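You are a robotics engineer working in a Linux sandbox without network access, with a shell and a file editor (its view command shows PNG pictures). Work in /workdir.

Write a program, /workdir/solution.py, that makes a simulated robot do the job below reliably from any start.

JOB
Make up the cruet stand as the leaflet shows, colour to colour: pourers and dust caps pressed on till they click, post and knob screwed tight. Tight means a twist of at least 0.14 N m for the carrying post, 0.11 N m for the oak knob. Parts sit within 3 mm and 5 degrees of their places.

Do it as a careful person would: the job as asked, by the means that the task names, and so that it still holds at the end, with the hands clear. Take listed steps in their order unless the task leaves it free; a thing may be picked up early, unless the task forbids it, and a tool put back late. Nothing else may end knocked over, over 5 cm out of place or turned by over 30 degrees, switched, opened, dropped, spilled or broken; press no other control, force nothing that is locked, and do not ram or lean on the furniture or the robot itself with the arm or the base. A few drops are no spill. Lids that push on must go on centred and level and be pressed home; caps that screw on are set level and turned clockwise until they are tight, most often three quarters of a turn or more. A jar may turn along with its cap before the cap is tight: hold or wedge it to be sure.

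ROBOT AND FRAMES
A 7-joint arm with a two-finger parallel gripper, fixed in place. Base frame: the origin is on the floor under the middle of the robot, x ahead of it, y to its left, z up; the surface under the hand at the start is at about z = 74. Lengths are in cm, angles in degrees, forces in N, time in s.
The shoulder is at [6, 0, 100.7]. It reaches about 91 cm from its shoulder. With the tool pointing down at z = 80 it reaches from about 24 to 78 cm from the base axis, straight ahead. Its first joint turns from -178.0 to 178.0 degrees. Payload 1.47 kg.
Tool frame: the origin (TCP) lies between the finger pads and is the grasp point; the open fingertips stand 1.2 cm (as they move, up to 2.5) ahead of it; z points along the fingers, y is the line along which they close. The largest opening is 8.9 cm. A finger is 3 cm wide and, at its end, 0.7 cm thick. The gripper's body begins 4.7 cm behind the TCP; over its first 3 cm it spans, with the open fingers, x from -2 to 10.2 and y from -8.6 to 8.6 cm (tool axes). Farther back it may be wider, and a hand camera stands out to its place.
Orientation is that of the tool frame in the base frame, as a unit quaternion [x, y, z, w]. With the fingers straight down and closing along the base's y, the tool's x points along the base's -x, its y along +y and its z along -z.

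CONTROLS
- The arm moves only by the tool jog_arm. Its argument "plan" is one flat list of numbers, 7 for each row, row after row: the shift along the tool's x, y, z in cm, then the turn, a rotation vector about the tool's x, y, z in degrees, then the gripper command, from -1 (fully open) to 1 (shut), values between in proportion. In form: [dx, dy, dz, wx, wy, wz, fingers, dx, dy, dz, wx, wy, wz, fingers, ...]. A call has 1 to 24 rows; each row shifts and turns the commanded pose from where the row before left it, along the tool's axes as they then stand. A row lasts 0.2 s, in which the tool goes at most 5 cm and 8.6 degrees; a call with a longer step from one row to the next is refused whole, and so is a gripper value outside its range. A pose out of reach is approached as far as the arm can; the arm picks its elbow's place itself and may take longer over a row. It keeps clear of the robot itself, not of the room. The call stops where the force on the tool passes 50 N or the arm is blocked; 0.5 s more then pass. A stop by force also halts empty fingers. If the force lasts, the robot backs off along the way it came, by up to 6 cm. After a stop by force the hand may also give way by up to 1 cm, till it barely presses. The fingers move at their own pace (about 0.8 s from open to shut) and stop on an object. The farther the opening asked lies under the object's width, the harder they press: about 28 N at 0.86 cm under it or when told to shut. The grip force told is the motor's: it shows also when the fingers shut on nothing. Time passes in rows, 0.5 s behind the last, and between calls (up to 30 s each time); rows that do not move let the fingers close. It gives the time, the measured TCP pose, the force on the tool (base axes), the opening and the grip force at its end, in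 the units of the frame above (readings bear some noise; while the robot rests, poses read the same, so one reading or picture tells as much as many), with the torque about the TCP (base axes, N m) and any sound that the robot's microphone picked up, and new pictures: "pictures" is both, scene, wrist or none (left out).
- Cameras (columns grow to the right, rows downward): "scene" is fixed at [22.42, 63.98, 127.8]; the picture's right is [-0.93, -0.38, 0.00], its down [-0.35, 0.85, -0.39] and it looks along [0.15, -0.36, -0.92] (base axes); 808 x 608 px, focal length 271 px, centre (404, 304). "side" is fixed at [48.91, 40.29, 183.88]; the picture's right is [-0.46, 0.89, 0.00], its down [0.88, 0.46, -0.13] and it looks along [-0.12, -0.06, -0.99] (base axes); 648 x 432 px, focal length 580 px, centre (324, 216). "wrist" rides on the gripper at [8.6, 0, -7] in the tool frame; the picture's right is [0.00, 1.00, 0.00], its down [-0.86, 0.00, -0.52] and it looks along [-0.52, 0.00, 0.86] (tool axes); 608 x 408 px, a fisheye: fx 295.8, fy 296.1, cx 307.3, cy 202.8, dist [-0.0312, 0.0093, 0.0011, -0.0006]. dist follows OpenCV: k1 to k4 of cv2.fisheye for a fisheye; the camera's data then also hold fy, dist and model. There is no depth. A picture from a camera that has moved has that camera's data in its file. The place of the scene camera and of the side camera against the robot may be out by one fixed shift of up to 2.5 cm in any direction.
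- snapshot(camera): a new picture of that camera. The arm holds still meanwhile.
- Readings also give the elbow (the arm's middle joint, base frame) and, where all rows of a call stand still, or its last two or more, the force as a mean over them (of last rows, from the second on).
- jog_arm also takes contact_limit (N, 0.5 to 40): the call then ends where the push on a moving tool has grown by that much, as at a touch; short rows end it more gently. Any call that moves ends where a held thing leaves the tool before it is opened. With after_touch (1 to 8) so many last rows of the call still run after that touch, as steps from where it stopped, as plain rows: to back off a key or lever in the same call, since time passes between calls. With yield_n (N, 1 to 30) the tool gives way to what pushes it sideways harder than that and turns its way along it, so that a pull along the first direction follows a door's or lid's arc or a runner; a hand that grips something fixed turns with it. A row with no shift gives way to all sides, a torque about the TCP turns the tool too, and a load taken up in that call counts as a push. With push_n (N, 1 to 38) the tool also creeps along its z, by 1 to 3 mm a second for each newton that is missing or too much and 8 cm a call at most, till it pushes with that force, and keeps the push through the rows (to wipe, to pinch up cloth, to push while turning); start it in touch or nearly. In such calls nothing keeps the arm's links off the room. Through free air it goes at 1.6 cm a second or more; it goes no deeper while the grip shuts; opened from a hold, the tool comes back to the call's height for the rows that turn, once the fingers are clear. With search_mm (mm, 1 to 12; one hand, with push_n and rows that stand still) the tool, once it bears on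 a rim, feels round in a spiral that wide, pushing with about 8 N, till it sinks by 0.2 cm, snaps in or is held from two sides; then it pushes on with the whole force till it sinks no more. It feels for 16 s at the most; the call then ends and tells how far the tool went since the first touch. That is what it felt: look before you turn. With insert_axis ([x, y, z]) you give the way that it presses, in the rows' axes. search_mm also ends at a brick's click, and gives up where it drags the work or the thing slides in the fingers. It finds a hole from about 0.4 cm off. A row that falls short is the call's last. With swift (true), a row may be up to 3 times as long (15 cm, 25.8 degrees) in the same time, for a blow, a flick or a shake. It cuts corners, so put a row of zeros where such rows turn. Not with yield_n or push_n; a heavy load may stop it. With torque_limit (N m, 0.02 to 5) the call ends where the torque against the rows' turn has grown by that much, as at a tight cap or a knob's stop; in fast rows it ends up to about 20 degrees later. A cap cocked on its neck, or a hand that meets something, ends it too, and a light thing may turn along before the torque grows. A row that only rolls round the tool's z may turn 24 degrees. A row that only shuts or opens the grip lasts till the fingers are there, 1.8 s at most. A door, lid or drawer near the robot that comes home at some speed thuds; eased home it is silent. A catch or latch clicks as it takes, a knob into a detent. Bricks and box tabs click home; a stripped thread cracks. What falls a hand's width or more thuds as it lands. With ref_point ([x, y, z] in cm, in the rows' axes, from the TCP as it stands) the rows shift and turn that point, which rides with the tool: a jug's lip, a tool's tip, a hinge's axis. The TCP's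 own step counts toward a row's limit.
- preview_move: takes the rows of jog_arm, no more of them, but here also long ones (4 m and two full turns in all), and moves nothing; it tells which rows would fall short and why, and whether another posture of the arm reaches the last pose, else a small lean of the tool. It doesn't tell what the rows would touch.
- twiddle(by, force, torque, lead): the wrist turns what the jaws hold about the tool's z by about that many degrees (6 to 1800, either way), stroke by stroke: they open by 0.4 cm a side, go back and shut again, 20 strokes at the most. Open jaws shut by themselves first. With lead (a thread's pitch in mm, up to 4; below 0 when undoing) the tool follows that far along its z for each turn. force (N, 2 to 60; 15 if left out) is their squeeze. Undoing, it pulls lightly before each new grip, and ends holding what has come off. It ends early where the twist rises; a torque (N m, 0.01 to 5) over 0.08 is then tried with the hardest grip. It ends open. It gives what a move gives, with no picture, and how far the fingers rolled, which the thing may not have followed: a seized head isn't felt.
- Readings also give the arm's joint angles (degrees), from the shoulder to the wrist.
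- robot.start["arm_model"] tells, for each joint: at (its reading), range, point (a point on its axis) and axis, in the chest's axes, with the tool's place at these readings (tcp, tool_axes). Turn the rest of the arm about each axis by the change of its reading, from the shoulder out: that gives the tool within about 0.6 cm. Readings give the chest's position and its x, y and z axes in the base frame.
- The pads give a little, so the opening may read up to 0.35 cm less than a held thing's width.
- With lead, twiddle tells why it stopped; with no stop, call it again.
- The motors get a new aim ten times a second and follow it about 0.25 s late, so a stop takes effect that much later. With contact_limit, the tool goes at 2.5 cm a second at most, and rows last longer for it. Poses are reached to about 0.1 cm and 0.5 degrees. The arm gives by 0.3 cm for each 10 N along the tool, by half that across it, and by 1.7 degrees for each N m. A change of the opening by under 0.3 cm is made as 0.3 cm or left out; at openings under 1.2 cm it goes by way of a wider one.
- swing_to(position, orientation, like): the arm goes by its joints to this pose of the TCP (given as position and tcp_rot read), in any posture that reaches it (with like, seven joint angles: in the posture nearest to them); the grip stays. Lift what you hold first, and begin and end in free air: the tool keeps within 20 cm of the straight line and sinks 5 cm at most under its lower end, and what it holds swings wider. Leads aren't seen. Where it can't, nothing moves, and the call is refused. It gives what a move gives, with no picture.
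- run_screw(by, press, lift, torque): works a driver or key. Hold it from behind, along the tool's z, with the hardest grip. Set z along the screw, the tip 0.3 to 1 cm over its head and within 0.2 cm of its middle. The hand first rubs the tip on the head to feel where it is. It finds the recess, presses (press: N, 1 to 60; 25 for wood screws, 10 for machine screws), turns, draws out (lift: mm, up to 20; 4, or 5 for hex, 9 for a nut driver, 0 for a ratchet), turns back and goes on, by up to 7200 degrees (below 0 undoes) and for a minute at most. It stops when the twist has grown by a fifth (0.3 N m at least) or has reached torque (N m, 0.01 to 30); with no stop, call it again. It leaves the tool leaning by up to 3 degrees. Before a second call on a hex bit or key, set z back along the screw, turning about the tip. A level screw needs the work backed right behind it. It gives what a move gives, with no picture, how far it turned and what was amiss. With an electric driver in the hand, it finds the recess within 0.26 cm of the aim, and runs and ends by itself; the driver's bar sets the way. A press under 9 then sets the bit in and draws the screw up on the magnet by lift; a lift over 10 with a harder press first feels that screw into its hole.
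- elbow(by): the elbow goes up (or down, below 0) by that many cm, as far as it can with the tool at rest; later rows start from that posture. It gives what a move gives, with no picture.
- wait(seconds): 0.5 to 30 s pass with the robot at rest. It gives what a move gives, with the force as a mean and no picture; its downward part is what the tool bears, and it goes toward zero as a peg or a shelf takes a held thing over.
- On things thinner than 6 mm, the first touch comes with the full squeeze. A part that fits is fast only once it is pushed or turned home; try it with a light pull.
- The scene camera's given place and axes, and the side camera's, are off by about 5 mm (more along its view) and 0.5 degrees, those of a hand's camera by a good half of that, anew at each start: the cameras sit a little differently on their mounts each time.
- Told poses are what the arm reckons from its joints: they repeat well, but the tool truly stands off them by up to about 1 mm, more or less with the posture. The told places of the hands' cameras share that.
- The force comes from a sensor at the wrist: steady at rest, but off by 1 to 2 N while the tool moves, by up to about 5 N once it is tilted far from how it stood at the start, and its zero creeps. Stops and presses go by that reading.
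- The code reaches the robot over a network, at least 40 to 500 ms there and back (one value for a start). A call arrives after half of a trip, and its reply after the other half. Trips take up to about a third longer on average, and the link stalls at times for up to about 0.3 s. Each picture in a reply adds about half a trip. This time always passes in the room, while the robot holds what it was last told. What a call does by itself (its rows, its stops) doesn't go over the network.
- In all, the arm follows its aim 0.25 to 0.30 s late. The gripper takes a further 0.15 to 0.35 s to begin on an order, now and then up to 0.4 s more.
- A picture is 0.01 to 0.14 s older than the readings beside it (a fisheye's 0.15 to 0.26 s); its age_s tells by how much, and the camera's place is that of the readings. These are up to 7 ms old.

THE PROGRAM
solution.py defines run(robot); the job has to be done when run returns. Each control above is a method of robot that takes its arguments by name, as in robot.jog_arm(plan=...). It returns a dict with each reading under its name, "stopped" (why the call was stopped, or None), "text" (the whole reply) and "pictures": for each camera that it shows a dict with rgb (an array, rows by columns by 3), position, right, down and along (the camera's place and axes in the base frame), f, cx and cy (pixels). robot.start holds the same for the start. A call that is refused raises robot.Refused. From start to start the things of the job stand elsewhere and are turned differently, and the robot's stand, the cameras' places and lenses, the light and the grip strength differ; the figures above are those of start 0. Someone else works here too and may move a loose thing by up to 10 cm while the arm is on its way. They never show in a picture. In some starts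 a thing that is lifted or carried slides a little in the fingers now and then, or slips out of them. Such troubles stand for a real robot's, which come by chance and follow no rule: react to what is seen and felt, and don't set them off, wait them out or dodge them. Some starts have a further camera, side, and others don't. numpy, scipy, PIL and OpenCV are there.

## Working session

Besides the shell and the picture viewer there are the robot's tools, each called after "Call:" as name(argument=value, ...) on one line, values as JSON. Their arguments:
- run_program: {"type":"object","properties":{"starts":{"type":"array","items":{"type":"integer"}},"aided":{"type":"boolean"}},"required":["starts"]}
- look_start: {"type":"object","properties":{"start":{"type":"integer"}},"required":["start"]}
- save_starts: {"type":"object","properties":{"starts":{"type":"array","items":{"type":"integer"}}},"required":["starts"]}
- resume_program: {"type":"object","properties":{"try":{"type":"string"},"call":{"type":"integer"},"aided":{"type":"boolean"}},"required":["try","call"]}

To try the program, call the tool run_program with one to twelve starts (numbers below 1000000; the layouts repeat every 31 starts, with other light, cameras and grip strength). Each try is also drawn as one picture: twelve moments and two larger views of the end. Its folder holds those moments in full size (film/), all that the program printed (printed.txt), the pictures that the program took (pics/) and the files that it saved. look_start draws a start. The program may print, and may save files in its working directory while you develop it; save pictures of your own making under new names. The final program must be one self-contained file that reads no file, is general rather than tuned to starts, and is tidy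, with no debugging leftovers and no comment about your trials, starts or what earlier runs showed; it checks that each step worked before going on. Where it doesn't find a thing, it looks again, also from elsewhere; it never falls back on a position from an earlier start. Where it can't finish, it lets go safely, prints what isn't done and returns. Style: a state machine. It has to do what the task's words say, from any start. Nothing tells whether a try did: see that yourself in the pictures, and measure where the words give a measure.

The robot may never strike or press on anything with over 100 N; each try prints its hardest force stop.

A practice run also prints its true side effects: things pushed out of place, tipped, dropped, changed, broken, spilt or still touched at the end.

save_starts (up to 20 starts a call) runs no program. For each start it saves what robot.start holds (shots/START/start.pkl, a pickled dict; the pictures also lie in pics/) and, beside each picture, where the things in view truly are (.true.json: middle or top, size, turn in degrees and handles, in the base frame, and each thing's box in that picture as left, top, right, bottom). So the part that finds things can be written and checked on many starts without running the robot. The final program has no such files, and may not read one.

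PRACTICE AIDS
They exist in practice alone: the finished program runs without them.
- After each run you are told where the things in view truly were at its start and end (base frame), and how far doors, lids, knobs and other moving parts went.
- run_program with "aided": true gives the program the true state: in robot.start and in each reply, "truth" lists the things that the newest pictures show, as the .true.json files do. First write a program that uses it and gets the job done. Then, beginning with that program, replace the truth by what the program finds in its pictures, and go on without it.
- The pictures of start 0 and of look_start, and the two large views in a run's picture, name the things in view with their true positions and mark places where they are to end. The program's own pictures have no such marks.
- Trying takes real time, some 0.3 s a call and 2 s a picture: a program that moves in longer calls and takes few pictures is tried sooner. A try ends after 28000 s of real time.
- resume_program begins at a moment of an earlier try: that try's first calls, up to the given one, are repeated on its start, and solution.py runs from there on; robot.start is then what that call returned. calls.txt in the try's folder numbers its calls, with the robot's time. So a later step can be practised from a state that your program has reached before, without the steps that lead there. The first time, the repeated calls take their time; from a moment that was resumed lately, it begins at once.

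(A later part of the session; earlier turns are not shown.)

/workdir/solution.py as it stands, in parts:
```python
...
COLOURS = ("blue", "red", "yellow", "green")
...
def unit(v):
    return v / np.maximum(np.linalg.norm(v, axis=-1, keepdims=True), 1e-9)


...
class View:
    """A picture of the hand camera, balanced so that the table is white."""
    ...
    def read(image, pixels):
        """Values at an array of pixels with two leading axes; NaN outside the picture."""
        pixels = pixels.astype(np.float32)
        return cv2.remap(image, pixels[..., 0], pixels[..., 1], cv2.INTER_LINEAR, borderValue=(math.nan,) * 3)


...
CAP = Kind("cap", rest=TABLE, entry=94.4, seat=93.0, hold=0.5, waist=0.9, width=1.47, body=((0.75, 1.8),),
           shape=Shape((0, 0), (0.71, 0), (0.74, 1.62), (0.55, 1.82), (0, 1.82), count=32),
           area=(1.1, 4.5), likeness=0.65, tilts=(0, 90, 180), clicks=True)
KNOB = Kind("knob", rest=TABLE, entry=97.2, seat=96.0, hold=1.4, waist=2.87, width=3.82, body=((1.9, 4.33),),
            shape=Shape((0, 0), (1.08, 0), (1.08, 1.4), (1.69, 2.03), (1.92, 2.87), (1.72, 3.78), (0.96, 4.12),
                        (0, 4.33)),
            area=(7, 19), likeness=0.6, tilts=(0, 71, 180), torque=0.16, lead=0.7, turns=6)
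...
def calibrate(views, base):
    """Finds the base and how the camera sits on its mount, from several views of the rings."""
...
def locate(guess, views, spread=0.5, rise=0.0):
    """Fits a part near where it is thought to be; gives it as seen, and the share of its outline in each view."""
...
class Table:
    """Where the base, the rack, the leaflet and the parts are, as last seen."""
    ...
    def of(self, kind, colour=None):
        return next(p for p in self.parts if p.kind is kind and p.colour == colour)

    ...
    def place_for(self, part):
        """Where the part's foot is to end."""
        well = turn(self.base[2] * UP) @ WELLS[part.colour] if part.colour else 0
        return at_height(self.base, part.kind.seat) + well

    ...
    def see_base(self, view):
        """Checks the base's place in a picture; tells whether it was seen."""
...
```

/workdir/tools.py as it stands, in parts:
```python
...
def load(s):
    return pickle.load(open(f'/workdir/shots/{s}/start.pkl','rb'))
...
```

Call:
run_program(starts=[107,108,109,110,111,112,113,114,115,116,117,118])

```text
start 107: the program ran to its end; ended at 951 s after 310 calls; force stops 0; side effects: none; picture: runs/053_start107/film.png
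truly, at the start (base frame, cm): marble cruet base middle [2.4, 50.8, 76.1], turned -2.0 degrees; olive oil cruet middle [-33.6, 45.0, 80.9], turned -62.0 degrees; cork drip collar middle [3.0, 69.5, 74.5], turned 175.0 degrees; sunflower oil cruet middle [-13.8, 43.1, 80.9], turned 62.0 degrees; cork drip collar middle [24.2, 43.9, 74.5], turned 133.0 degrees; wine vinegar cruet middle [-22.5, 37.1, 80.9], turned -54.0 degrees; cork drip collar middle [44.5, 48.8, 74.5], turned -60.0 degrees; rice vinegar cruet middle [-40.2, 54.7, 80.9], turned -134.0 degrees; cork drip collar middle [25.2, 69.3, 74.5], turned 90.0 degrees; carrying post middle [35.4, 62.4, 84.7], turned -91.0 degrees; green pourer middle [21.2, 62.7, 79.0], turned -1.0 degrees; green dust cap middle [48.2, 63.5, 74.9], turned -129.0 degrees; yellow pourer middle [30.1, 62.5, 79.0], turned -1.0 degrees; yellow dust cap middle [36.2, 39.9, 74.9], turned -66.0 degrees; red pourer middle [16.7, 62.8, 79.0], turned -1.0 degrees; red dust cap middle [-1.1, 64.4, 74.9], turned 17.0 degrees
truly, at the end (base frame, cm): marble cruet base middle [2.4, 50.8, 76.1], turned -2.0 degrees; olive oil cruet middle [-2.2, 55.6, 82.1], turned -95.0 degrees; cork drip collar middle [6.9, 46.0, 86.9], turned -148.0 degrees; sunflower oil cruet middle [7.3, 55.3, 82.1], turned 16.0 degrees; cork drip collar middle [-2.4, 46.3, 86.9], turned 146.0 degrees; wine vinegar cruet middle [-2.4, 46.3, 82.1], turned -101.0 degrees; cork drip collar middle [-2.2, 55.6, 86.9], turned -14.0 degrees; rice vinegar cruet middle [6.8, 45.9, 82.1], turned -176.0 degrees; cork drip collar middle [7.3, 55.3, 86.9], turned -176.0 degrees; carrying post middle [2.4, 50.8, 87.0], turned -63.0 degrees; green pourer middle [-2.2, 55.6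, 90.8], turned 70.0 degrees; green dust cap middle [-2.2, 55.6, 93.9], turned -87.0 degrees; yellow pourer middle [7.3, 55.3, 90.8], turned 38.0 degrees; yellow dust cap middle [7.3, 55.3, 93.9], turned -35.0 degrees; red pourer middle [-2.4, 46.3, 90.8], turned -1.0 degrees; red dust cap middle [-2.4, 46.3, 93.9], turned -19.0 degrees

start 108: the program ran to its end; ended at 1008 s after 288 calls; force stops 0; side effects: none; picture: runs/053_start108/film.png
truly, at the start (base frame, cm): marble cruet base middle [24.1, 51.1, 76.1], turned -46.0 degrees; olive oil cruet middle [40.8, 55.4, 80.9], turned 110.0 degrees; cork drip collar middle [51.3, 13.5, 74.5], turned 62.0 degrees; sunflower oil cruet middle [4.9, 57.4, 80.9], turned -115.0 degrees; cork drip collar middle [46.9, 24.2, 74.5], turned -122.0 degrees; wine vinegar cruet middle [19.1, 73.1, 80.9], turned 126.0 degrees; cork drip collar middle [20.5, 35.5, 74.5], turned -6.0 degrees; rice vinegar cruet middle [5.6, 42.6, 80.9], turned 164.0 degrees; cork drip collar middle [69.0, 50.6, 74.5], turned -178.0 degrees; carrying post middle [56.4, 32.0, 84.7], turned -135.0 degrees; green pourer middle [46.3, 42.1, 79.0], turned -45.0 degrees; green dust cap middle [29.6, 21.3, 74.9], turned -66.0 degrees; yellow pourer middle [52.7, 35.7, 79.0], turned -45.0 degrees; yellow dust cap middle [26.2, 33.4, 74.9], turned -95.0 degrees; red pourer middle [43.1, 45.3, 79.0], turned -45.0 degrees; red dust cap middle [31.1, 33.0, 74.9], turned -145.0 degrees
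truly, at the end (base frame, cm): marble cruet base middle [24.1, 51.1, 76.1], turned -46.0 degrees; olive oil cruet middle [24.1, 57.6, 82.1], turned 125.0 degrees; cork drip collar middle [24.1, 57.5, 86.9], turned 118.0 degrees; sunflower oil cruet middle [30.8, 51.1, 82.1], turned 178.0 degrees; cork drip collar middle [17.4, 51.2, 86.9], turned -115.0 degrees; wine vinegar cruet middle [17.5, 51.2, 82.1], turned 94.0 degrees; cork drip collar middle [24.1, 44.4, 86.9], turned 13.0 degrees; rice vinegar cruet middle [24.1, 44.4, 82.1], turned 122.0 degrees; cork drip collar middle [30.8, 51.0, 86.9], turned -112.0 degrees; carrying post middle [24.1, 51.1, 87.0], turned -96.0 degrees; green pourer middle [24.1, 57.6, 90.8], turned -38.0 degrees; green dust cap middle [24.1, 57.6, 93.9], turned -36.0 degrees; yellow pourer middle [30.8, 51.1, 90.8], turned -48.0 degrees; yellow dust cap middle [30.8, 51.1, 93.9], turned -110.0 degrees; red pourer middle [17.5, 51.2, 90.8], turned -59.0 degrees; red dust cap middle [17.5, 51.2, 93.9], turned -120.0 degrees

start 109: the program ran to its end; ended at 864 s after 266 calls; force stops 0; side effects: none; picture: runs/053_start109/film.png
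truly, at the start (base frame, cm): marble cruet base middle [46.1, 6.4, 76.1], turned -167.0 degrees; olive oil cruet middle [62.2, 19.1, 80.9], turned 151.0 degrees; cork drip collar middle [58.0, -40.7, 74.5], turned -62.0 degrees; sunflower oil cruet middle [34.0, 37.6, 80.9], turned -168.0 degrees; cork drip collar middle [29.5, 0.4, 74.5], turned -165.0 degrees; wine vinegar cruet middle [52.1, 26.0, 80.9], turned -4.0 degrees; cork drip collar middle [77.4, -19.3, 74.5], turned -172.0 degrees; rice vinegar cruet middle [36.7, 25.8, 80.9], turned 84.0 degrees; cork drip collar middle [46.9, -20.8, 74.5], turned -112.0 degrees; carrying post middle [57.6, -27.1, 84.7], turned -177.0 degrees; green pourer middle [56.8, -12.8, 79.0], turned -87.0 degrees; green dust cap middle [44.2, -7.8, 74.9], turned -124.0 degrees; yellow pourer middle [57.3, -21.8, 79.0], turned -87.0 degrees; yellow dust cap middle [63.8, -9.0, 74.9], turned -157.0 degrees; red pourer middle [56.6, -8.3, 79.0], turned -87.0 degrees; red dust cap middle [60.1, 2.9, 74.9], turned 12.0 degrees
truly, at the end (base frame, cm): marble cruet base middle [46.1, 6.4, 76.1], turned -167.0 degrees; olive oil cruet middle [51.8, 2.9, 82.1], turned 136.0 degrees; cork drip collar middle [51.8, 2.9, 86.9], turned -21.0 degrees; sunflower oil cruet middle [42.6, 0.7, 82.1], turned 160.0 degrees; cork drip collar middle [40.5, 9.9, 86.9], turned 101.0 degrees; wine vinegar cruet middle [49.7, 12.1, 82.1], turned -18.0 degrees; cork drip collar middle [42.7, 0.7, 86.9], turned -156.0 degrees; rice vinegar cruet middle [40.4, 9.8, 82.1], turned 50.0 degrees; cork drip collar middle [49.6, 12.1, 86.9], turned -49.0 degrees; carrying post middle [46.1, 6.4, 87.0], turned -142.0 degrees; green pourer middle [51.8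, 2.9, 90.8], turned -31.0 degrees; green dust cap middle [51.8, 2.9, 93.9], turned -78.0 degrees; yellow pourer middle [42.6, 0.7, 90.8], turned -63.0 degrees; yellow dust cap middle [42.6, 0.7, 93.9], turned -148.0 degrees; red pourer middle [49.7, 12.1, 90.8], turned -62.0 degrees; red dust cap middle [49.7, 12.1, 93.9], turned 25.0 degrees

start 110: the program ran to its end; ended at 891 s after 285 calls; force stops 0; side effects: none; picture: runs/053_start110/film.png
truly, at the start (base frame, cm): marble cruet base middle [5.7, 55.7, 76.1], turned -104.0 degrees; olive oil cruet middle [-30.1, 61.0, 80.9], turned 118.0 degrees; cork drip collar middle [12.5, 40.7, 74.5], turned -124.0 degrees; sunflower oil cruet middle [-19.1, 40.9, 80.9], turned 7.0 degrees; cork drip collar middle [30.1, 46.2, 74.5], turned -172.0 degrees; wine vinegar cruet middle [-34.9, 47.9, 80.9], turned -139.0 degrees; cork drip collar middle [37.2, 45.3, 74.5], turned 40.0 degrees; rice vinegar cruet middle [-17.5, 52.0, 80.9], turned -103.0 degrees; cork drip collar middle [32.6, 35.5, 74.5], turned 120.0 degrees; carrying post middle [43.7, 63.8, 84.7], turned -87.0 degrees; green pourer middle [29.4, 63.0, 79.0], turned 3.0 degrees; green dust cap middle [33.9, 53.4, 74.9], turned 7.0 degrees; yellow pourer middle [38.4, 63.5, 79.0], turned 3.0 degrees; yellow dust cap middle [19.2, 61.0, 74.9], turned 155.0 degrees; red pourer middle [24.9, 62.7, 79.0], turned 3.0 degrees; red dust cap middle [46.5, 43.7, 74.9], turned -67.0 degrees
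truly, at the end (base frame, cm): marble cruet base middle [5.7, 55.7, 76.1], turned -104.0 degrees; olive oil cruet middle [11.3, 59.1, 82.1], turned 41.0 degrees; cork drip collar middle [-0.1, 52.4, 86.9], turned -119.0 degrees; sunflower oil cruet middle [9.1, 50.0, 82.1], turned -28.0 degrees; cork drip collar middle [2.3, 61.5, 86.9], turned -102.0 degrees; wine vinegar cruet middle [2.3, 61.5, 82.1], turned -176.0 degrees; cork drip collar middle [9.1, 50.1, 86.9], turned 71.0 degrees; rice vinegar cruet middle [0.0, 52.4, 82.1], turned -151.0 degrees; cork drip collar middle [11.4, 59.1, 86.9], turned 131.0 degrees; carrying post middle [5.7, 55.7, 87.0], turned -56.0 degrees; green pourer middle [11.3, 59.1, 90.8], turned 36.0 degrees; green dust cap middle [11.3, 59.1, 93.9], turned 19.0 degrees; yellow pourer middle [9.1, 50.0, 90.8], turned 26.0 degrees; yellow dust cap middle [9.1, 50.0, 93.9], turned -96.0 degrees; red pourer middle [2.3, 61.5, 90.8], turned 62.0 degrees; red dust cap middle [2.3, 61.5, 93.9], turned -20.0 degrees

start 111: the program ran to its end; ended at 947 s after 300 calls; force stops 0; side effects: none; picture: runs/053_start111/film.png
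truly, at the start (base frame, cm): marble cruet base middle [3.1, 48.2, 76.1], turned -13.0 degrees; olive oil cruet middle [-20.2, 31.5, 80.9], turned -96.0 degrees; cork drip collar middle [42.7, 46.2, 74.5], turned 2.0 degrees; sunflower oil cruet middle [-14.2, 43.8, 80.9], turned 103.0 degrees; cork drip collar middle [4.0, 30.5, 74.5], turned 141.0 degrees; wine vinegar cruet middle [-13.9, 52.4, 80.9], turned 98.0 degrees; cork drip collar middle [22.4, 31.8, 74.5], turned -17.0 degrees; rice vinegar cruet middle [-21.5, 58.7, 80.9], turned 114.0 degrees; cork drip collar middle [22.5, 43.4, 74.5], turned 23.0 degrees; carrying post middle [41.3, 56.3, 84.7], turned -100.0 degrees; green pourer middle [27.2, 58.7, 79.0], turned -10.0 degrees; green dust cap middle [14.1, 34.0, 74.9], turned 154.0 degrees; yellow pourer middle [36.1, 57.2, 79.0], turned -10.0 degrees; yellow dust cap middle [38.7, 28.4, 74.9], turned 84.0 degrees; red pourer middle [22.8, 59.5, 79.0], turned -10.0 degrees; red dust cap middle [16.5, 42.1, 74.9], turned -174.0 degrees
truly, at the end (base frame, cm): marble cruet base middle [3.1, 48.2, 76.1], turned -13.0 degrees; olive oil cruet middle [-0.5, 53.9, 82.1], turned -129.0 degrees; cork drip collar middle [-0.5, 53.9, 86.9], turned 48.0 degrees; sunflower oil cruet middle [8.8, 51.9, 82.1], turned 55.0 degrees; cork drip collar middle [8.8, 51.8, 86.9], turned 75.0 degrees; wine vinegar cruet middle [-2.5, 44.9, 82.1], turned 57.0 degrees; cork drip collar middle [-2.6, 44.9, 86.9], turned -9.0 degrees; rice vinegar cruet middle [6.5, 42.7, 82.1], turned 88.0 degrees; cork drip collar middle [6.5, 42.6, 86.9], turned 54.0 degrees; carrying post middle [3.1, 48.2, 87.0], turned -64.0 degrees; green pourer middle [-0.5, 53.9, 90.8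], turned 66.0 degrees; green dust cap middle [-0.5, 53.9, 93.9], turned 175.0 degrees; yellow pourer middle [8.8, 51.9, 90.8], turned -5.0 degrees; yellow dust cap middle [8.8, 51.9, 93.9], turned 120.0 degrees; red pourer middle [-2.5, 44.9, 90.8], turned -23.0 degrees; red dust cap middle [-2.5, 44.9, 93.9], turned -140.0 degrees

start 112: the program ran to its end; ended at 892 s after 270 calls; force stops 0; side effects: none; picture: runs/053_start112/film.png
truly, at the start (base frame, cm): marble cruet base middle [49.4, 21.2, 76.1], turned -89.0 degrees; olive oil cruet middle [32.6, 31.4, 80.9], turned -106.0 degrees; cork drip collar middle [44.6, -2.1, 74.5], turned 161.0 degrees; sunflower oil cruet middle [30.8, 17.7, 80.9], turned -146.0 degrees; cork drip collar middle [34.5, 2.3, 74.5], turned 60.0 degrees; wine vinegar cruet middle [52.2, 37.7, 80.9], turned 95.0 degrees; cork drip collar middle [33.2, -20.6, 74.5], turned -86.0 degrees; rice vinegar cruet middle [64.2, 29.8, 80.9], turned -137.0 degrees; cork drip collar middle [52.7, -25.9, 74.5], turned -38.0 degrees; carrying post middle [65.2, -20.0, 84.7], turned -178.0 degrees; green pourer middle [64.6, -5.7, 79.0], turned -88.0 degrees; green dust cap middle [49.7, 5.8, 74.9], turned 144.0 degrees; yellow pourer middle [64.9, -14.7, 79.0], turned -88.0 degrees; yellow dust cap middle [61.7, -29.1, 74.9], turned 30.0 degrees; red pourer middle [64.4, -1.2, 79.0], turned -88.0 degrees; red dust cap middle [38.6, -9.5, 74.9], turned -4.0 degrees
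truly, at the end (base frame, cm): marble cruet base middle [49.4, 21.2, 76.1], turned -89.0 degrees; olive oil cruet middle [54.0, 26.0, 82.1], turned -127.0 degrees; cork drip collar middle [44.7, 25.9, 86.9], turned -92.0 degrees; sunflower oil cruet middle [54.2, 16.6, 82.1], turned 168.0 degrees; cork drip collar middle [44.6, 16.4, 86.9], turned 57.0 degrees; wine vinegar cruet middle [44.6, 25.9, 82.1], turned 90.0 degrees; cork drip collar middle [54.2, 16.6, 86.9], turned -60.0 degrees; rice vinegar cruet middle [44.7, 16.4, 82.1], turned -151.0 degrees; cork drip collar middle [54.1, 26.0, 86.9], turned 19.0 degrees; carrying post middle [49.4, 21.2, 87.0], turned -132.0 degrees; green pourer middle [54.0, 26.0, 90.8], turned 7.0 degrees; green dust cap middle [54.0, 26.0, 93.9], turned 166.0 degrees; yellow pourer middle [54.2, 16.6, 90.8], turned -85.0 degrees; yellow dust cap middle [54.2, 16.6, 93.9], turned 68.0 degrees; red pourer middle [44.6, 25.9, 90.8], turned -83.0 degrees; red dust cap middle [44.6, 25.9, 93.9], turned 7.0 degrees

start 113: the program ran to its end; ended at 1008 s after 320 calls; force stops 0; side effects: none; picture: runs/053_start113/film.png
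truly, at the start (base frame, cm): marble cruet base middle [29.3, 40.8, 76.1], turned 30.0 degrees; olive oil cruet middle [34.6, 59.5, 80.9], turned -98.0 degrees; cork drip collar middle [59.0, 1.7, 74.5], turned -89.0 degrees; sunflower oil cruet middle [10.6, 37.9, 80.9], turned -42.0 degrees; cork drip collar middle [52.5, 12.3, 74.5], turned -105.0 degrees; wine vinegar cruet middle [11.6, 57.8, 80.9], turned -66.0 degrees; cork drip collar middle [42.6, 31.2, 74.5], turned 134.0 degrees; rice vinegar cruet middle [9.6, 70.9, 80.9], turned 131.0 degrees; cork drip collar middle [39.7, 12.5, 74.5], turned 54.0 degrees; carrying post middle [69.4, 21.3, 84.7], turned -133.0 degrees; green pourer middle [58.9, 31.0, 79.0], turned -43.0 degrees; green dust cap middle [30.5, 21.0, 74.9], turned 7.0 degrees; yellow pourer middle [65.5, 24.9, 79.0], turned -43.0 degrees; yellow dust cap middle [62.3, 19.1, 74.9], turned -118.0 degrees; red pourer middle [55.6, 34.1, 79.0], turned -43.0 degrees; red dust cap middle [51.0, 21.7, 74.9], turned 51.0 degrees
truly, at the end (base frame, cm): marble cruet base middle [29.3, 40.8, 76.1], turned 30.0 degrees; olive oil cruet middle [22.9, 42.5, 82.1], turned -94.0 degrees; cork drip collar middle [22.9, 42.5, 86.9], turned -26.0 degrees; sunflower oil cruet middle [30.9, 47.3, 82.1], turned -63.0 degrees; cork drip collar middle [30.9, 47.2, 86.9], turned -58.0 degrees; wine vinegar cruet middle [27.7, 34.5, 82.1], turned -112.0 degrees; cork drip collar middle [35.7, 39.3, 86.9], turned 167.0 degrees; rice vinegar cruet middle [35.7, 39.3, 82.1], turned 116.0 degrees; cork drip collar middle [27.6, 34.6, 86.9], turned 72.0 degrees; carrying post middle [29.3, 40.8, 87.0], turned -97.0 degrees; green pourer middle [22.9, 42.5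, 90.8], turned -59.0 degrees; green dust cap middle [22.9, 42.5, 93.9], turned -2.0 degrees; yellow pourer middle [30.9, 47.3, 90.8], turned 36.0 degrees; yellow dust cap middle [30.9, 47.3, 93.9], turned -75.0 degrees; red pourer middle [27.7, 34.5, 90.8], turned 21.0 degrees; red dust cap middle [27.7, 34.5, 93.9], turned 83.0 degrees

start 114: the program ran to its end; ended at 941 s after 328 calls; force stops 0; side effects: none; picture: runs/053_start114/film.png
truly, at the start (base frame, cm): marble cruet base middle [3.9, 56.5, 76.1], turned -5.0 degrees; olive oil cruet middle [-16.7, 67.2, 80.9], turned 133.0 degrees; cork drip collar middle [34.4, 36.6, 74.5], turned 167.0 degrees; sunflower oil cruet middle [-13.0, 34.5, 80.9], turned 77.0 degrees; cork drip collar middle [28.0, 45.0, 74.5], turned 14.0 degrees; wine vinegar cruet middle [-4.5, 36.3, 80.9], turned 105.0 degrees; cork drip collar middle [18.8, 48.6, 74.5], turned -12.0 degrees; rice vinegar cruet middle [-13.0, 42.8, 80.9], turned 34.0 degrees; cork drip collar middle [15.6, 41.2, 74.5], turned 100.0 degrees; carrying post middle [42.8, 62.5, 84.7], turned -90.0 degrees; green pourer middle [28.5, 62.7, 79.0], turned 0.0 degrees; green dust cap middle [19.8, 56.2, 74.9], turned 116.0 degrees; yellow pourer middle [37.5, 62.6, 79.0], turned 0.0 degrees; yellow dust cap middle [56.5, 52.5, 74.9], turned -88.0 degrees; red pourer middle [24.0, 62.7, 79.0], turned 0.0 degrees; red dust cap middle [32.3, 76.4, 74.9], turned -93.0 degrees
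truly, at the end (base frame, cm): marble cruet base middle [3.9, 56.5, 76.1], turned -5.0 degrees; olive oil cruet middle [-0.3, 61.7, 82.1], turned 121.0 degrees; cork drip collar middle [-0.3, 61.8, 86.9], turned -150.0 degrees; sunflower oil cruet middle [9.0, 60.9, 82.1], turned 22.0 degrees; cork drip collar middle [9.0, 60.9, 86.9], turned 18.0 degrees; wine vinegar cruet middle [-1.3, 52.3, 82.1], turned 77.0 degrees; cork drip collar middle [-1.3, 52.3, 86.9], turned 21.0 degrees; rice vinegar cruet middle [8.1, 51.4, 82.1], turned 8.0 degrees; cork drip collar middle [8.1, 51.4, 86.9], turned 111.0 degrees; carrying post middle [3.9, 56.5, 87.0], turned -64.0 degrees; green pourer middle [-0.3, 61.7, 90.8], turned 65.0 degrees; green dust cap middle [-0.3, 61.7, 93.9], turned 136.0 degrees; yellow pourer middle [9.0, 60.9, 90.8], turned 53.0 degrees; yellow dust cap middle [9.0, 60.9, 93.9], turned -47.0 degrees; red pourer middle [-1.3, 52.3, 90.8], turned -7.0 degrees; red dust cap middle [-1.3, 52.3, 93.9], turned -66.0 degrees

start 115: the program ran to its end; ended at 987 s after 302 calls; force stops 0; side effects: none; picture: runs/053_start115/film.png
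truly, at the start (base frame, cm): marble cruet base middle [7.8, 51.2, 76.1], turned -3.0 degrees; olive oil cruet middle [5.2, 34.0, 80.9], turned 150.0 degrees; cork drip collar middle [18.6, 31.5, 74.5], turned 12.0 degrees; sunflower oil cruet middle [-20.2, 45.5, 80.9], turned 115.0 degrees; cork drip collar middle [51.2, 55.3, 74.5], turned 136.0 degrees; wine vinegar cruet middle [-6.8, 31.3, 80.9], turned 83.0 degrees; cork drip collar middle [54.5, 43.6, 74.5], turned -179.0 degrees; rice vinegar cruet middle [-18.8, 57.1, 80.9], turned -140.0 degrees; cork drip collar middle [26.8, 34.6, 74.5], turned -6.0 degrees; carrying post middle [42.3, 57.5, 84.7], turned -90.0 degrees; green pourer middle [28.0, 57.5, 79.0], turned 0.0 degrees; green dust cap middle [27.7, 72.8, 74.9], turned 168.0 degrees; yellow pourer middle [37.0, 57.5, 79.0], turned 0.0 degrees; yellow dust cap middle [-9.2, 48.0, 74.9], turned -132.0 degrees; red pourer middle [23.5, 57.5, 79.0], turned 0.0 degrees; red dust cap middle [26.6, 65.2, 74.9], turned -7.0 degrees
truly, at the end (base frame, cm): marble cruet base middle [7.8, 51.2, 76.1], turned -3.0 degrees; olive oil cruet middle [3.4, 56.2, 82.1], turned 150.0 degrees; cork drip collar middle [12.2, 46.3, 86.9], turned 26.0 degrees; sunflower oil cruet middle [12.8, 55.7, 82.1], turned 58.0 degrees; cork drip collar middle [12.8, 55.8, 86.9], turned 169.0 degrees; wine vinegar cruet middle [2.9, 46.7, 82.1], turned -15.0 degrees; cork drip collar middle [3.4, 56.2, 86.9], turned -128.0 degrees; rice vinegar cruet middle [12.2, 46.3, 82.1], turned -171.0 degrees; cork drip collar middle [2.9, 46.8, 86.9], turned 19.0 degrees; carrying post middle [7.8, 51.2, 87.0], turned -61.0 degrees; green pourer middle [3.4, 56.2, 90.8], turned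 71.0 degrees; green dust cap middle [3.4, 56.2, 93.9], turned 127.0 degrees; yellow pourer middle [12.8, 55.7, 90.8], turned 41.0 degrees; yellow dust cap middle [12.8, 55.7, 93.9], turned -157.0 degrees; red pourer middle [2.9, 46.7, 90.8], turned -5.0 degrees; red dust cap middle [2.9, 46.7, 93.9], turned 14.0 degrees

start 116: the program ran to its end; ended at 892 s after 261 calls; force stops 0; side effects: none; picture: runs/053_start116/film.png
truly, at the start (base frame, cm): marble cruet base middle [32.4, 37.9, 76.1], turned -123.0 degrees; olive oil cruet middle [9.8, 56.0, 80.9], turned -90.0 degrees; cork drip collar middle [53.3, 46.1, 74.5], turned -17.0 degrees; sunflower oil cruet middle [39.6, 55.5, 80.9], turned 33.0 degrees; cork drip collar middle [54.1, 23.5, 74.5], turned 127.0 degrees; wine vinegar cruet middle [24.5, 51.8, 80.9], turned 75.0 degrees; cork drip collar middle [76.0, 34.7, 74.5], turned 136.0 degrees; rice vinegar cruet middle [34.1, 61.0, 80.9], turned 146.0 degrees; cork drip collar middle [47.1, 26.0, 74.5], turned -19.0 degrees; carrying post middle [70.7, 18.5, 84.7], turned -146.0 degrees; green pourer middle [62.7, 30.3, 79.0], turned -56.0 degrees; green dust cap middle [60.4, 12.6, 74.9], turned -108.0 degrees; yellow pourer middle [67.8, 22.8, 79.0], turned -56.0 degrees; yellow dust cap middle [37.2, 20.7, 74.9], turned -133.0 degrees; red pourer middle [60.1, 34.0, 79.0], turned -56.0 degrees; red dust cap middle [60.3, -0.1, 74.9], turned -114.0 degrees
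truly, at the end (base frame, cm): marble cruet base middle [32.4, 37.9, 76.1], turned -123.0 degrees; olive oil cruet middle [38.9, 39.4, 82.1], turned -137.0 degrees; cork drip collar middle [31.1, 44.4, 86.9], turned 26.0 degrees; sunflower oil cruet middle [33.9, 31.5, 82.1], turned 22.0 degrees; cork drip collar middle [26.0, 36.5, 86.9], turned -168.0 degrees; wine vinegar cruet middle [31.1, 44.5, 82.1], turned 65.0 degrees; cork drip collar middle [39.0, 39.3, 86.9], turned -120.0 degrees; rice vinegar cruet middle [26.0, 36.6, 82.1], turned 132.0 degrees; cork drip collar middle [33.8, 31.5, 86.9], turned -7.0 degrees; carrying post middle [32.4, 37.9, 87.0], turned -102.0 degrees; green pourer middle [38.9, 39.4, 90.8], turned 17.0 degrees; green dust cap middle [38.9, 39.4, 93.9], turned -71.0 degrees; yellow pourer middle [33.9, 31.5, 90.8], turned -28.0 degrees; yellow dust cap middle [33.9, 31.5, 93.9], turned -118.0 degrees; red pourer middle [31.1, 44.5, 90.8], turned -28.0 degrees; red dust cap middle [31.1, 44.5, 93.9], turned -53.0 degrees

start 117: the program ran to its end; ended at 932 s after 282 calls; force stops 0; side effects: none; picture: runs/053_start117/film.png
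truly, at the start (base frame, cm): marble cruet base middle [32.3, 50.8, 76.1], turned 39.0 degrees; olive oil cruet middle [38.3, 65.4, 80.9], turned 152.0 degrees; cork drip collar middle [45.6, 33.0, 74.5], turned -100.0 degrees; sunflower oil cruet middle [24.0, 37.6, 80.9], turned 172.0 degrees; cork drip collar middle [38.8, 28.7, 74.5], turned -41.0 degrees; wine vinegar cruet middle [2.5, 67.1, 80.9], turned 131.0 degrees; cork drip collar middle [74.4, 11.1, 74.5], turned 107.0 degrees; rice vinegar cruet middle [8.9, 50.1, 80.9], turned -163.0 degrees; cork drip collar middle [59.1, 16.9, 74.5], turned -85.0 degrees; carrying post middle [65.0, 25.8, 84.7], turned -133.0 degrees; green pourer middle [54.5, 35.5, 79.0], turned -43.0 degrees; green dust cap middle [38.5, 20.4, 74.9], turned 165.0 degrees; yellow pourer middle [61.1, 29.4, 79.0], turned -43.0 degrees; yellow dust cap middle [71.0, 46.2, 74.9], turned 110.0 degrees; red pourer middle [51.2, 38.5, 79.0], turned -43.0 degrees; red dust cap middle [53.9, 1.3, 74.9], turned 97.0 degrees
truly, at the end (base frame, cm): marble cruet base middle [32.3, 50.8, 76.1], turned 39.0 degrees; olive oil cruet middle [25.6, 51.6, 82.1], turned 127.0 degrees; cork drip collar middle [38.8, 50.1, 86.9], turned -164.0 degrees; sunflower oil cruet middle [32.9, 57.5, 82.1], turned 172.0 degrees; cork drip collar middle [31.6, 44.3, 86.9], turned -32.0 degrees; wine vinegar cruet middle [31.6, 44.2, 82.1], turned 88.0 degrees; cork drip collar middle [25.7, 51.6, 86.9], turned 166.0 degrees; rice vinegar cruet middle [38.9, 50.1, 82.1], turned 137.0 degrees; cork drip collar middle [32.9, 57.5, 86.9], turned -38.0 degrees; carrying post middle [32.3, 50.8, 87.0], turned -94.0 degrees; green pourer middle [25.6,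 51.6, 90.8], turned -50.0 degrees; green dust cap middle [25.6, 51.6, 93.9], turned 171.0 degrees; yellow pourer middle [32.9, 57.5, 90.8], turned 34.0 degrees; yellow dust cap middle [32.9, 57.5, 93.9], turned 140.0 degrees; red pourer middle [31.6, 44.2, 90.8], turned 27.0 degrees; red dust cap middle [31.6, 44.2, 93.9], turned 156.0 degrees

start 118: the program ran to its end; ended at 1025 s after 304 calls; force stops 0; side effects: none; picture: runs/053_start118/film.png
truly, at the start (base frame, cm): marble cruet base middle [2.6, 62.9, 76.1], turned 94.0 degrees; olive oil cruet middle [-12.6, 61.5, 80.9], turned 71.0 degrees; cork drip collar middle [4.2, 35.8, 74.5], turned -160.0 degrees; sunflower oil cruet middle [-11.0, 48.5, 80.9], turned -107.0 degrees; cork drip collar middle [51.7, 40.2, 74.5], turned 47.0 degrees; wine vinegar cruet middle [0.5, 43.4, 80.9], turned -109.0 degrees; cork drip collar middle [20.5, 41.8, 74.5], turned 131.0 degrees; rice vinegar cruet middle [-12.6, 70.1, 80.9], turned 61.0 degrees; cork drip collar middle [24.0, 51.9, 74.5], turned 85.0 degrees; carrying post middle [45.3, 66.3, 84.7], turned -83.0 degrees; green pourer middle [31.1, 64.5, 79.0], turned 7.0 degrees; green dust cap middle [20.2, 67.2, 74.9], turned 2.0 degrees; yellow pourer middle [40.0, 65.7, 79.0], turned 7.0 degrees; yellow dust cap middle [17.8, 50.3, 74.9], turned 0.0 degrees; red pourer middle [26.6, 64.0, 79.0], turned 7.0 degrees; red dust cap middle [35.3, 47.5, 74.9], turned 50.0 degrees
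truly, at the end (base frame, cm): marble cruet base middle [2.6, 62.9, 76.1], turned 94.0 degrees; olive oil cruet middle [-1.8, 57.9, 82.1], turned 52.0 degrees; cork drip collar middle [-2.5, 67.3, 86.9], turned -155.0 degrees; sunflower oil cruet middle [-2.5, 67.3, 82.1], turned -119.0 degrees; cork drip collar middle [-1.8, 58.0, 86.9], turned 94.0 degrees; wine vinegar cruet middle [7.7, 58.6, 82.1], turned -118.0 degrees; cork drip collar middle [7.6, 58.6, 86.9], turned 144.0 degrees; rice vinegar cruet middle [6.9, 68.0, 82.1], turned 25.0 degrees; cork drip collar middle [6.9, 68.0, 86.9], turned 103.0 degrees; carrying post middle [2.6, 62.9, 87.0], turned -49.0 degrees; green pourer middle [-1.8, 57.9, 90.8], turned 56.0 degrees; green dust cap middle [-1.8, 57.9, 93.9], turned 102.0 degrees; yellow pourer middle [-2.5, 67.3, 90.8], turned 43.0 degrees; yellow dust cap middle [-2.5, 67.3, 93.9], turned 21.0 degrees; red pourer middle [7.7, 58.6, 90.8], turned 23.0 degrees; red dust cap middle [7.7, 58.6, 93.9], turned 80.0 degrees
```

```bash
cd /workdir && ls runs/053_start107 runs/053_start107/film && tail -8 runs/053_start107/calls.txt && cat > tmp/ends.py <<'E'
import sys,glob,cv2,numpy as np
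ims=[]
for d in sorted(glob.glob(f'/workdir/runs/{sys.argv[1]}_*')):
    f=sorted(glob.glob(d+'/pics/*_wrist.png'))[-1]
    im=cv2.imread(f); cv2.putText(im,d.split('start')[1],(5,28),0,0.9,(0,0,255),2); ims.append(im)
while len(ims)%3: ims.append(ims[0]*0)
cv2.imwrite('/workdir/tmp/ends.png',np.vstack([np.hstack(ims[i:i+3]) for i in range(0,len(ims),3)]))
E
python tmp/ends.py 053; wc -c runs/053_*/printed.txt | tail -13
```

```text
runs/053_start107:
calls.txt
film
film.png
pics
printed.txt
solution.py

runs/053_start107/film:
00_0s.png
01_36s.png
02_69s.png
03_94s.png
04_231s.png
05_276s.png
06_343s.png
07_405s.png
08_503s.png
09_623s.png
10_730s.png
11_951s.png
303 779.0 s jog_arm
304 780.1 s jog_arm
305 845.0 s twiddle
306 910.4 s twiddle
307 945.9 s twiddle
308 946.7 s jog_arm
309 948.5 s jog_arm
310 950.5 s jog_arm
0 runs/053_start107/printed.txt
0 runs/053_start108/printed.txt
0 runs/053_start109/printed.txt
0 runs/053_start110/printed.txt
0 runs/053_start111/printed.txt
0 runs/053_start112/printed.txt
0 runs/053_start113/printed.txt
0 runs/053_start114/printed.txt
0 runs/053_start115/printed.txt
0 runs/053_start116/printed.txt
0 runs/053_start117/printed.txt
0 runs/053_start118/printed.txt
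0 total
```

View /workdir/tmp/ends.png

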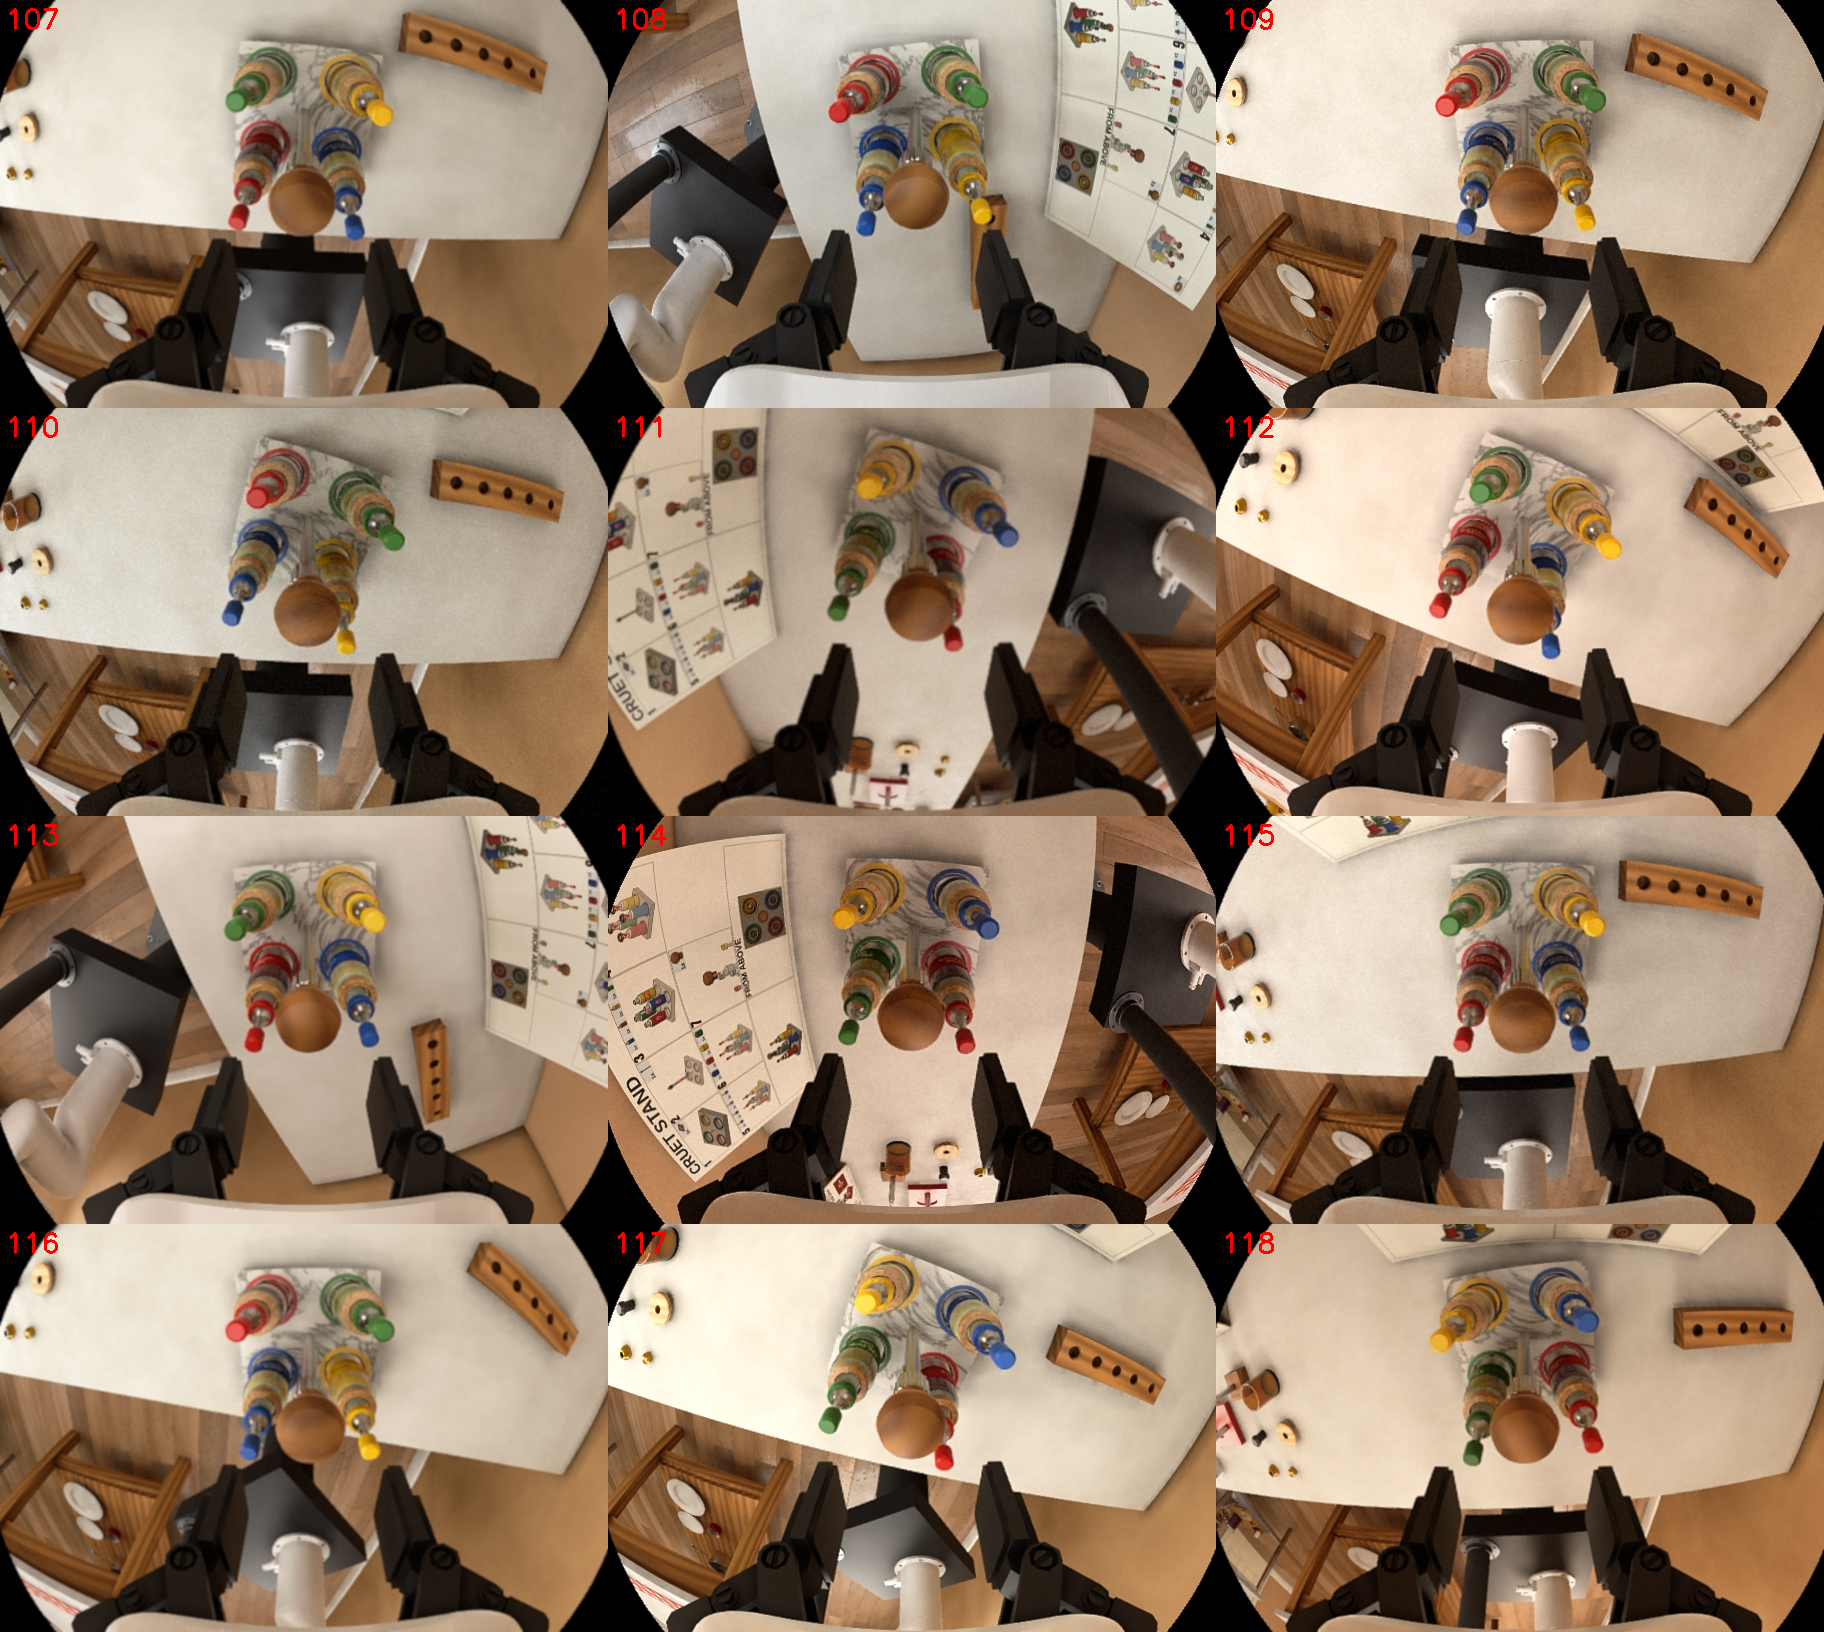

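```bash
cd /workdir && cat > tmp/meas.py <<'E'
import sys,glob,json,cv2,numpy as np
exec(open('/workdir/solution.py').read())
np.set_printoptions(suppress=True,precision=2,linewidth=200)
def pic(f):
    d=json.load(open(f[:-4]+'.json')); d['rgb']=cv2.imread(f)[...,::-1]; return d
for d in sorted(glob.glob(f'/workdir/runs/{sys.argv[1]}_*')):
    fs=sorted(glob.glob(d+'/pics/*_wrist.png')); vs=[View(pic(f)) for f in fs[1:11]]
    g=[b for b in map(spot_base,vs) if b is not None][0]
    base,fix,_=calibrate(vs,g)
    T=Table(); T.base=base
    last=[View(pic(f),fix) for f in fs[-4:]]
    T.see_base(last[-1])
    out=[]
    for p in T.parts:
        if p.kind in(CAP,KNOB):
            p.foot=T.place_for(p); s,f=locate(p,last[-1:] if p.kind is KNOB else last,0.3,0.5)
            out.append(f"{p.colour or 'knob'} {(s.foot-p.foot)*10} {f.max():.1f}")
    calls=[l.split() for l in open(d+'/calls.txt') if l[0].isdigit()]
    print(d.split('start')[1],'pics',len(fs),'twiddles',sum(c[3]=='twiddle' for c in calls),'|',' | '.join(out))
E
./p tmp/meas.py 053
```

```text
107 pics 76 twiddles 5 | blue [-0.25 -1.09 -0.8 ] 1.0 | red [0.37 0.29 1.9 ] 0.9 | yellow [-0.19  0.92  1.18] 0.9 | green [-0.95 -0.22  0.74] 0.9 | knob [-0.12  0.7  -1.25] 0.8
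108 pics 65 twiddles 5 | blue [0.87 0.02 1.08] 1.0 | red [0.12 1.5  1.18] 1.0 | yellow [0.59 1.02 0.93] 1.0 | green [-0.4  -0.62  0.67] 1.0 | knob [-0.56  0.9  -0.16] 0.8
109 pics 65 twiddles 5 | blue [-0.45 -0.11  0.6 ] 1.0 | red [0.5  0.46 0.1 ] 0.9 | yellow [-0.02 -0.02  0.78] 0.9 | green [ 0.54 -0.22  0.96] 1.0 | knob [1.08 0.03 0.25] 0.7
110 pics 65 twiddles 5 | blue [0.15 1.41 0.91] 1.0 | red [-0.02  1.48  0.47] 1.0 | yellow [0.89 1.08 0.87] 0.9 | green [-0.05  0.89  0.86] 0.9 | knob [ 0.38  0.46 -0.55] 0.8
111 pics 65 twiddles 5 | blue [-0.42  0.37  0.45] 1.0 | red [-0.12  0.62  0.03] 1.0 | yellow [0.3  1.31 0.31] 0.9 | green [-0.93  0.44  0.26] 0.9 | knob [ 0.78 -0.23 -0.34] 0.8
112 pics 65 twiddles 5 | blue [-0.86 -0.59 -0.07] 1.0 | red [-0.39  0.99  0.59] 1.0 | yellow [0.4  0.99 0.51] 1.0 | green [-0.55  1.26  0.7 ] 0.7 | knob [ 0.62 -0.06 -0.67] 0.8
113 pics 74 twiddles 5 | blue [-0.31  1.79 -0.26] 1.0 | red [ 0.06  1.46 -0.  ] 0.9 | yellow [-0.99  1.51 -0.22] 0.7 | green [0.15 0.89 0.66] 1.0 | knob [-0.25  1.25 -1.72] 0.8
114 pics 65 twiddles 5 | blue [0.37 0.26 1.47] 1.0 | red [-0.22  0.23  1.25] 1.0 | yellow [0.56 1.11 2.42] 0.9 | green [1.15 0.59 0.82] 1.0 | knob [ 1.26 -0.39 -0.16] 0.8
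115 pics 71 twiddles 5 | blue [-0.2   1.15  1.27] 1.0 | red [0.22 0.33 1.92] 0.9 | yellow [-0.01  0.93  1.55] 0.8 | green [0.13 0.51 1.23] 0.9 | knob [ 0.2   0.87 -0.31] 0.8
116 pics 65 twiddles 5 | blue [0.38 1.13 0.89] 0.9 | red [0.71 0.54 0.12] 0.8 | yellow [0.47 1.72 2.39] 0.9 | green [0.33 0.65 1.27] 0.8 | knob [0.66 1.6  1.63] 0.7
117 pics 65 twiddles 5 | blue [0.35 0.16 1.  ] 0.9 | red [-0.21 -0.07  0.05] 1.0 | yellow [-0.74  1.22  0.99] 0.7 | green [-1.26  0.3  -0.12] 1.0 | knob [ 0.59  0.68 -0.14] 0.8
118 pics 65 twiddles 5 | blue [-1.48  1.18  3.16] 0.8 | red [0.4  0.47 1.59] 0.9 | yellow [-0.79  0.66  1.47] 0.9 | green [-0.53  0.18  0.7 ] 1.0 | knob [-0.16  0.14 -0.8 ] 0.8
```

```bash
cd /workdir && cat > tmp/meas2.py <<'E'
import sys,glob,json,cv2,numpy as np
exec(open('/workdir/solution.py').read())
np.set_printoptions(suppress=True,precision=2,linewidth=200)
def pic(f):
    d=json.load(open(f[:-4]+'.json')); d['rgb']=cv2.imread(f)[...,::-1]; return d
d=sys.argv[1]
fs=sorted(glob.glob(d+'/pics/*_wrist.png')); vs=[View(pic(f)) for f in fs[1:11]]
base,fix,_=calibrate(vs,[b for b in map(spot_base,vs) if b is not None][0])
T=Table(); T.base=base
last=[View(pic(f),fix) for f in fs[-15:]]
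T.see_base(last[-1])
for c in COLOURS:
    p=T.of(CAP,c); p.foot=T.place_for(p); good=[]
    for f,v in zip(fs[-15:],last):
        s,fd=locate(p,[v],0.3,0.0)
        if fd[0]>0.7: good.append(v); print('  ',c,f[-13:-10],'slant',round(np.degrees(np.arccos(unit(v.origin-p.foot)[2]))),(s.foot-p.foot)*10,fd)
    s,fd=locate(p,good,0.3,0.5); print(c,(s.foot-p.foot)*10,fd)
E
./p tmp/meas2.py runs/053_start118; cat > tmp/sheet.py <<'E'
import sys,glob,cv2,numpy as np
fs=sorted(glob.glob(f'/workdir/runs/{sys.argv[1]}/pics/*_wrist.png'))[11:]
if len(sys.argv)>2: fs=fs[int(sys.argv[2]):int(sys.argv[3])]
n=9 if len(fs)>30 else 5; w=1824//n; h=w*408//608
ims=[]
for i,f in enumerate(fs):
    im=cv2.resize(cv2.imread(f),(w,h),interpolation=cv2.INTER_AREA); cv2.putText(im,f"{i}:{f[-13:-10]}",(3,14),0,0.45,(0,0,255),1); ims.append(im)
while len(ims)%n: ims.append(ims[0]*0)
cv2.imwrite(f'/workdir/tmp/sheet_{sys.argv[1]}.png',np.vstack([np.hstack(ims[i:i+n]) for i in range(0,len(ims),n)]))
E
for s in 107 113 115; do python tmp/sheet.py 053_start$s; done
```

```text
   blue 316 slant 24 [-1.55 -0.62  0.  ] [0.75]
   blue 323 slant 19 [-0.37  0.53  0.  ] [0.77]
   blue 346 slant 15 [-0.92  0.4   0.  ] [0.78]
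blue [-1.48  1.18  3.16] [0.82 0.77 0.78]
   red 259 slant 28 [ 0.21 -0.77  0.  ] [0.96]
   red 265 slant 55 [ 1.84 -1.64  0.  ] [0.95]
   red 276 slant 50 [ 1.33 -1.01  0.  ] [0.96]
   red 283 slant 41 [ 1.2  -0.85  0.  ] [0.99]
   red 297 slant 36 [ 1.16 -0.41  0.  ] [0.98]
   red 316 slant 46 [ 0.38 -1.47  0.  ] [0.98]
   red 346 slant 35 [ 0.67 -0.47  0.  ] [0.97]
red [0.36 0.11 1.28] [0.93 0.89 0.91 0.94 0.95 0.95 0.93]
   yellow 304 slant 42 [-2.56 -0.95  0.  ] [0.98]
   yellow 316 slant 37 [-1.72 -0.3   0.  ] [0.98]
   yellow 323 slant 20 [-1.2   0.34  0.  ] [0.78]
   yellow 346 slant 19 [-1.37  0.31  0.  ] [0.84]
yellow [-0.46  0.96  2.57] [0.92 0.89 0.79 0.84]
   green 297 slant 28 [-0.47 -0.01  0.  ] [0.98]
   green 304 slant 55 [-2.   -2.38  0.  ] [0.96]
   green 316 slant 50 [-1.11 -0.93  0.  ] [0.93]
   green 346 slant 36 [-0.76 -0.13  0.  ] [0.98]
green [-0.33  1.07  2.05] [0.97 0.88 0.85 0.93]
```

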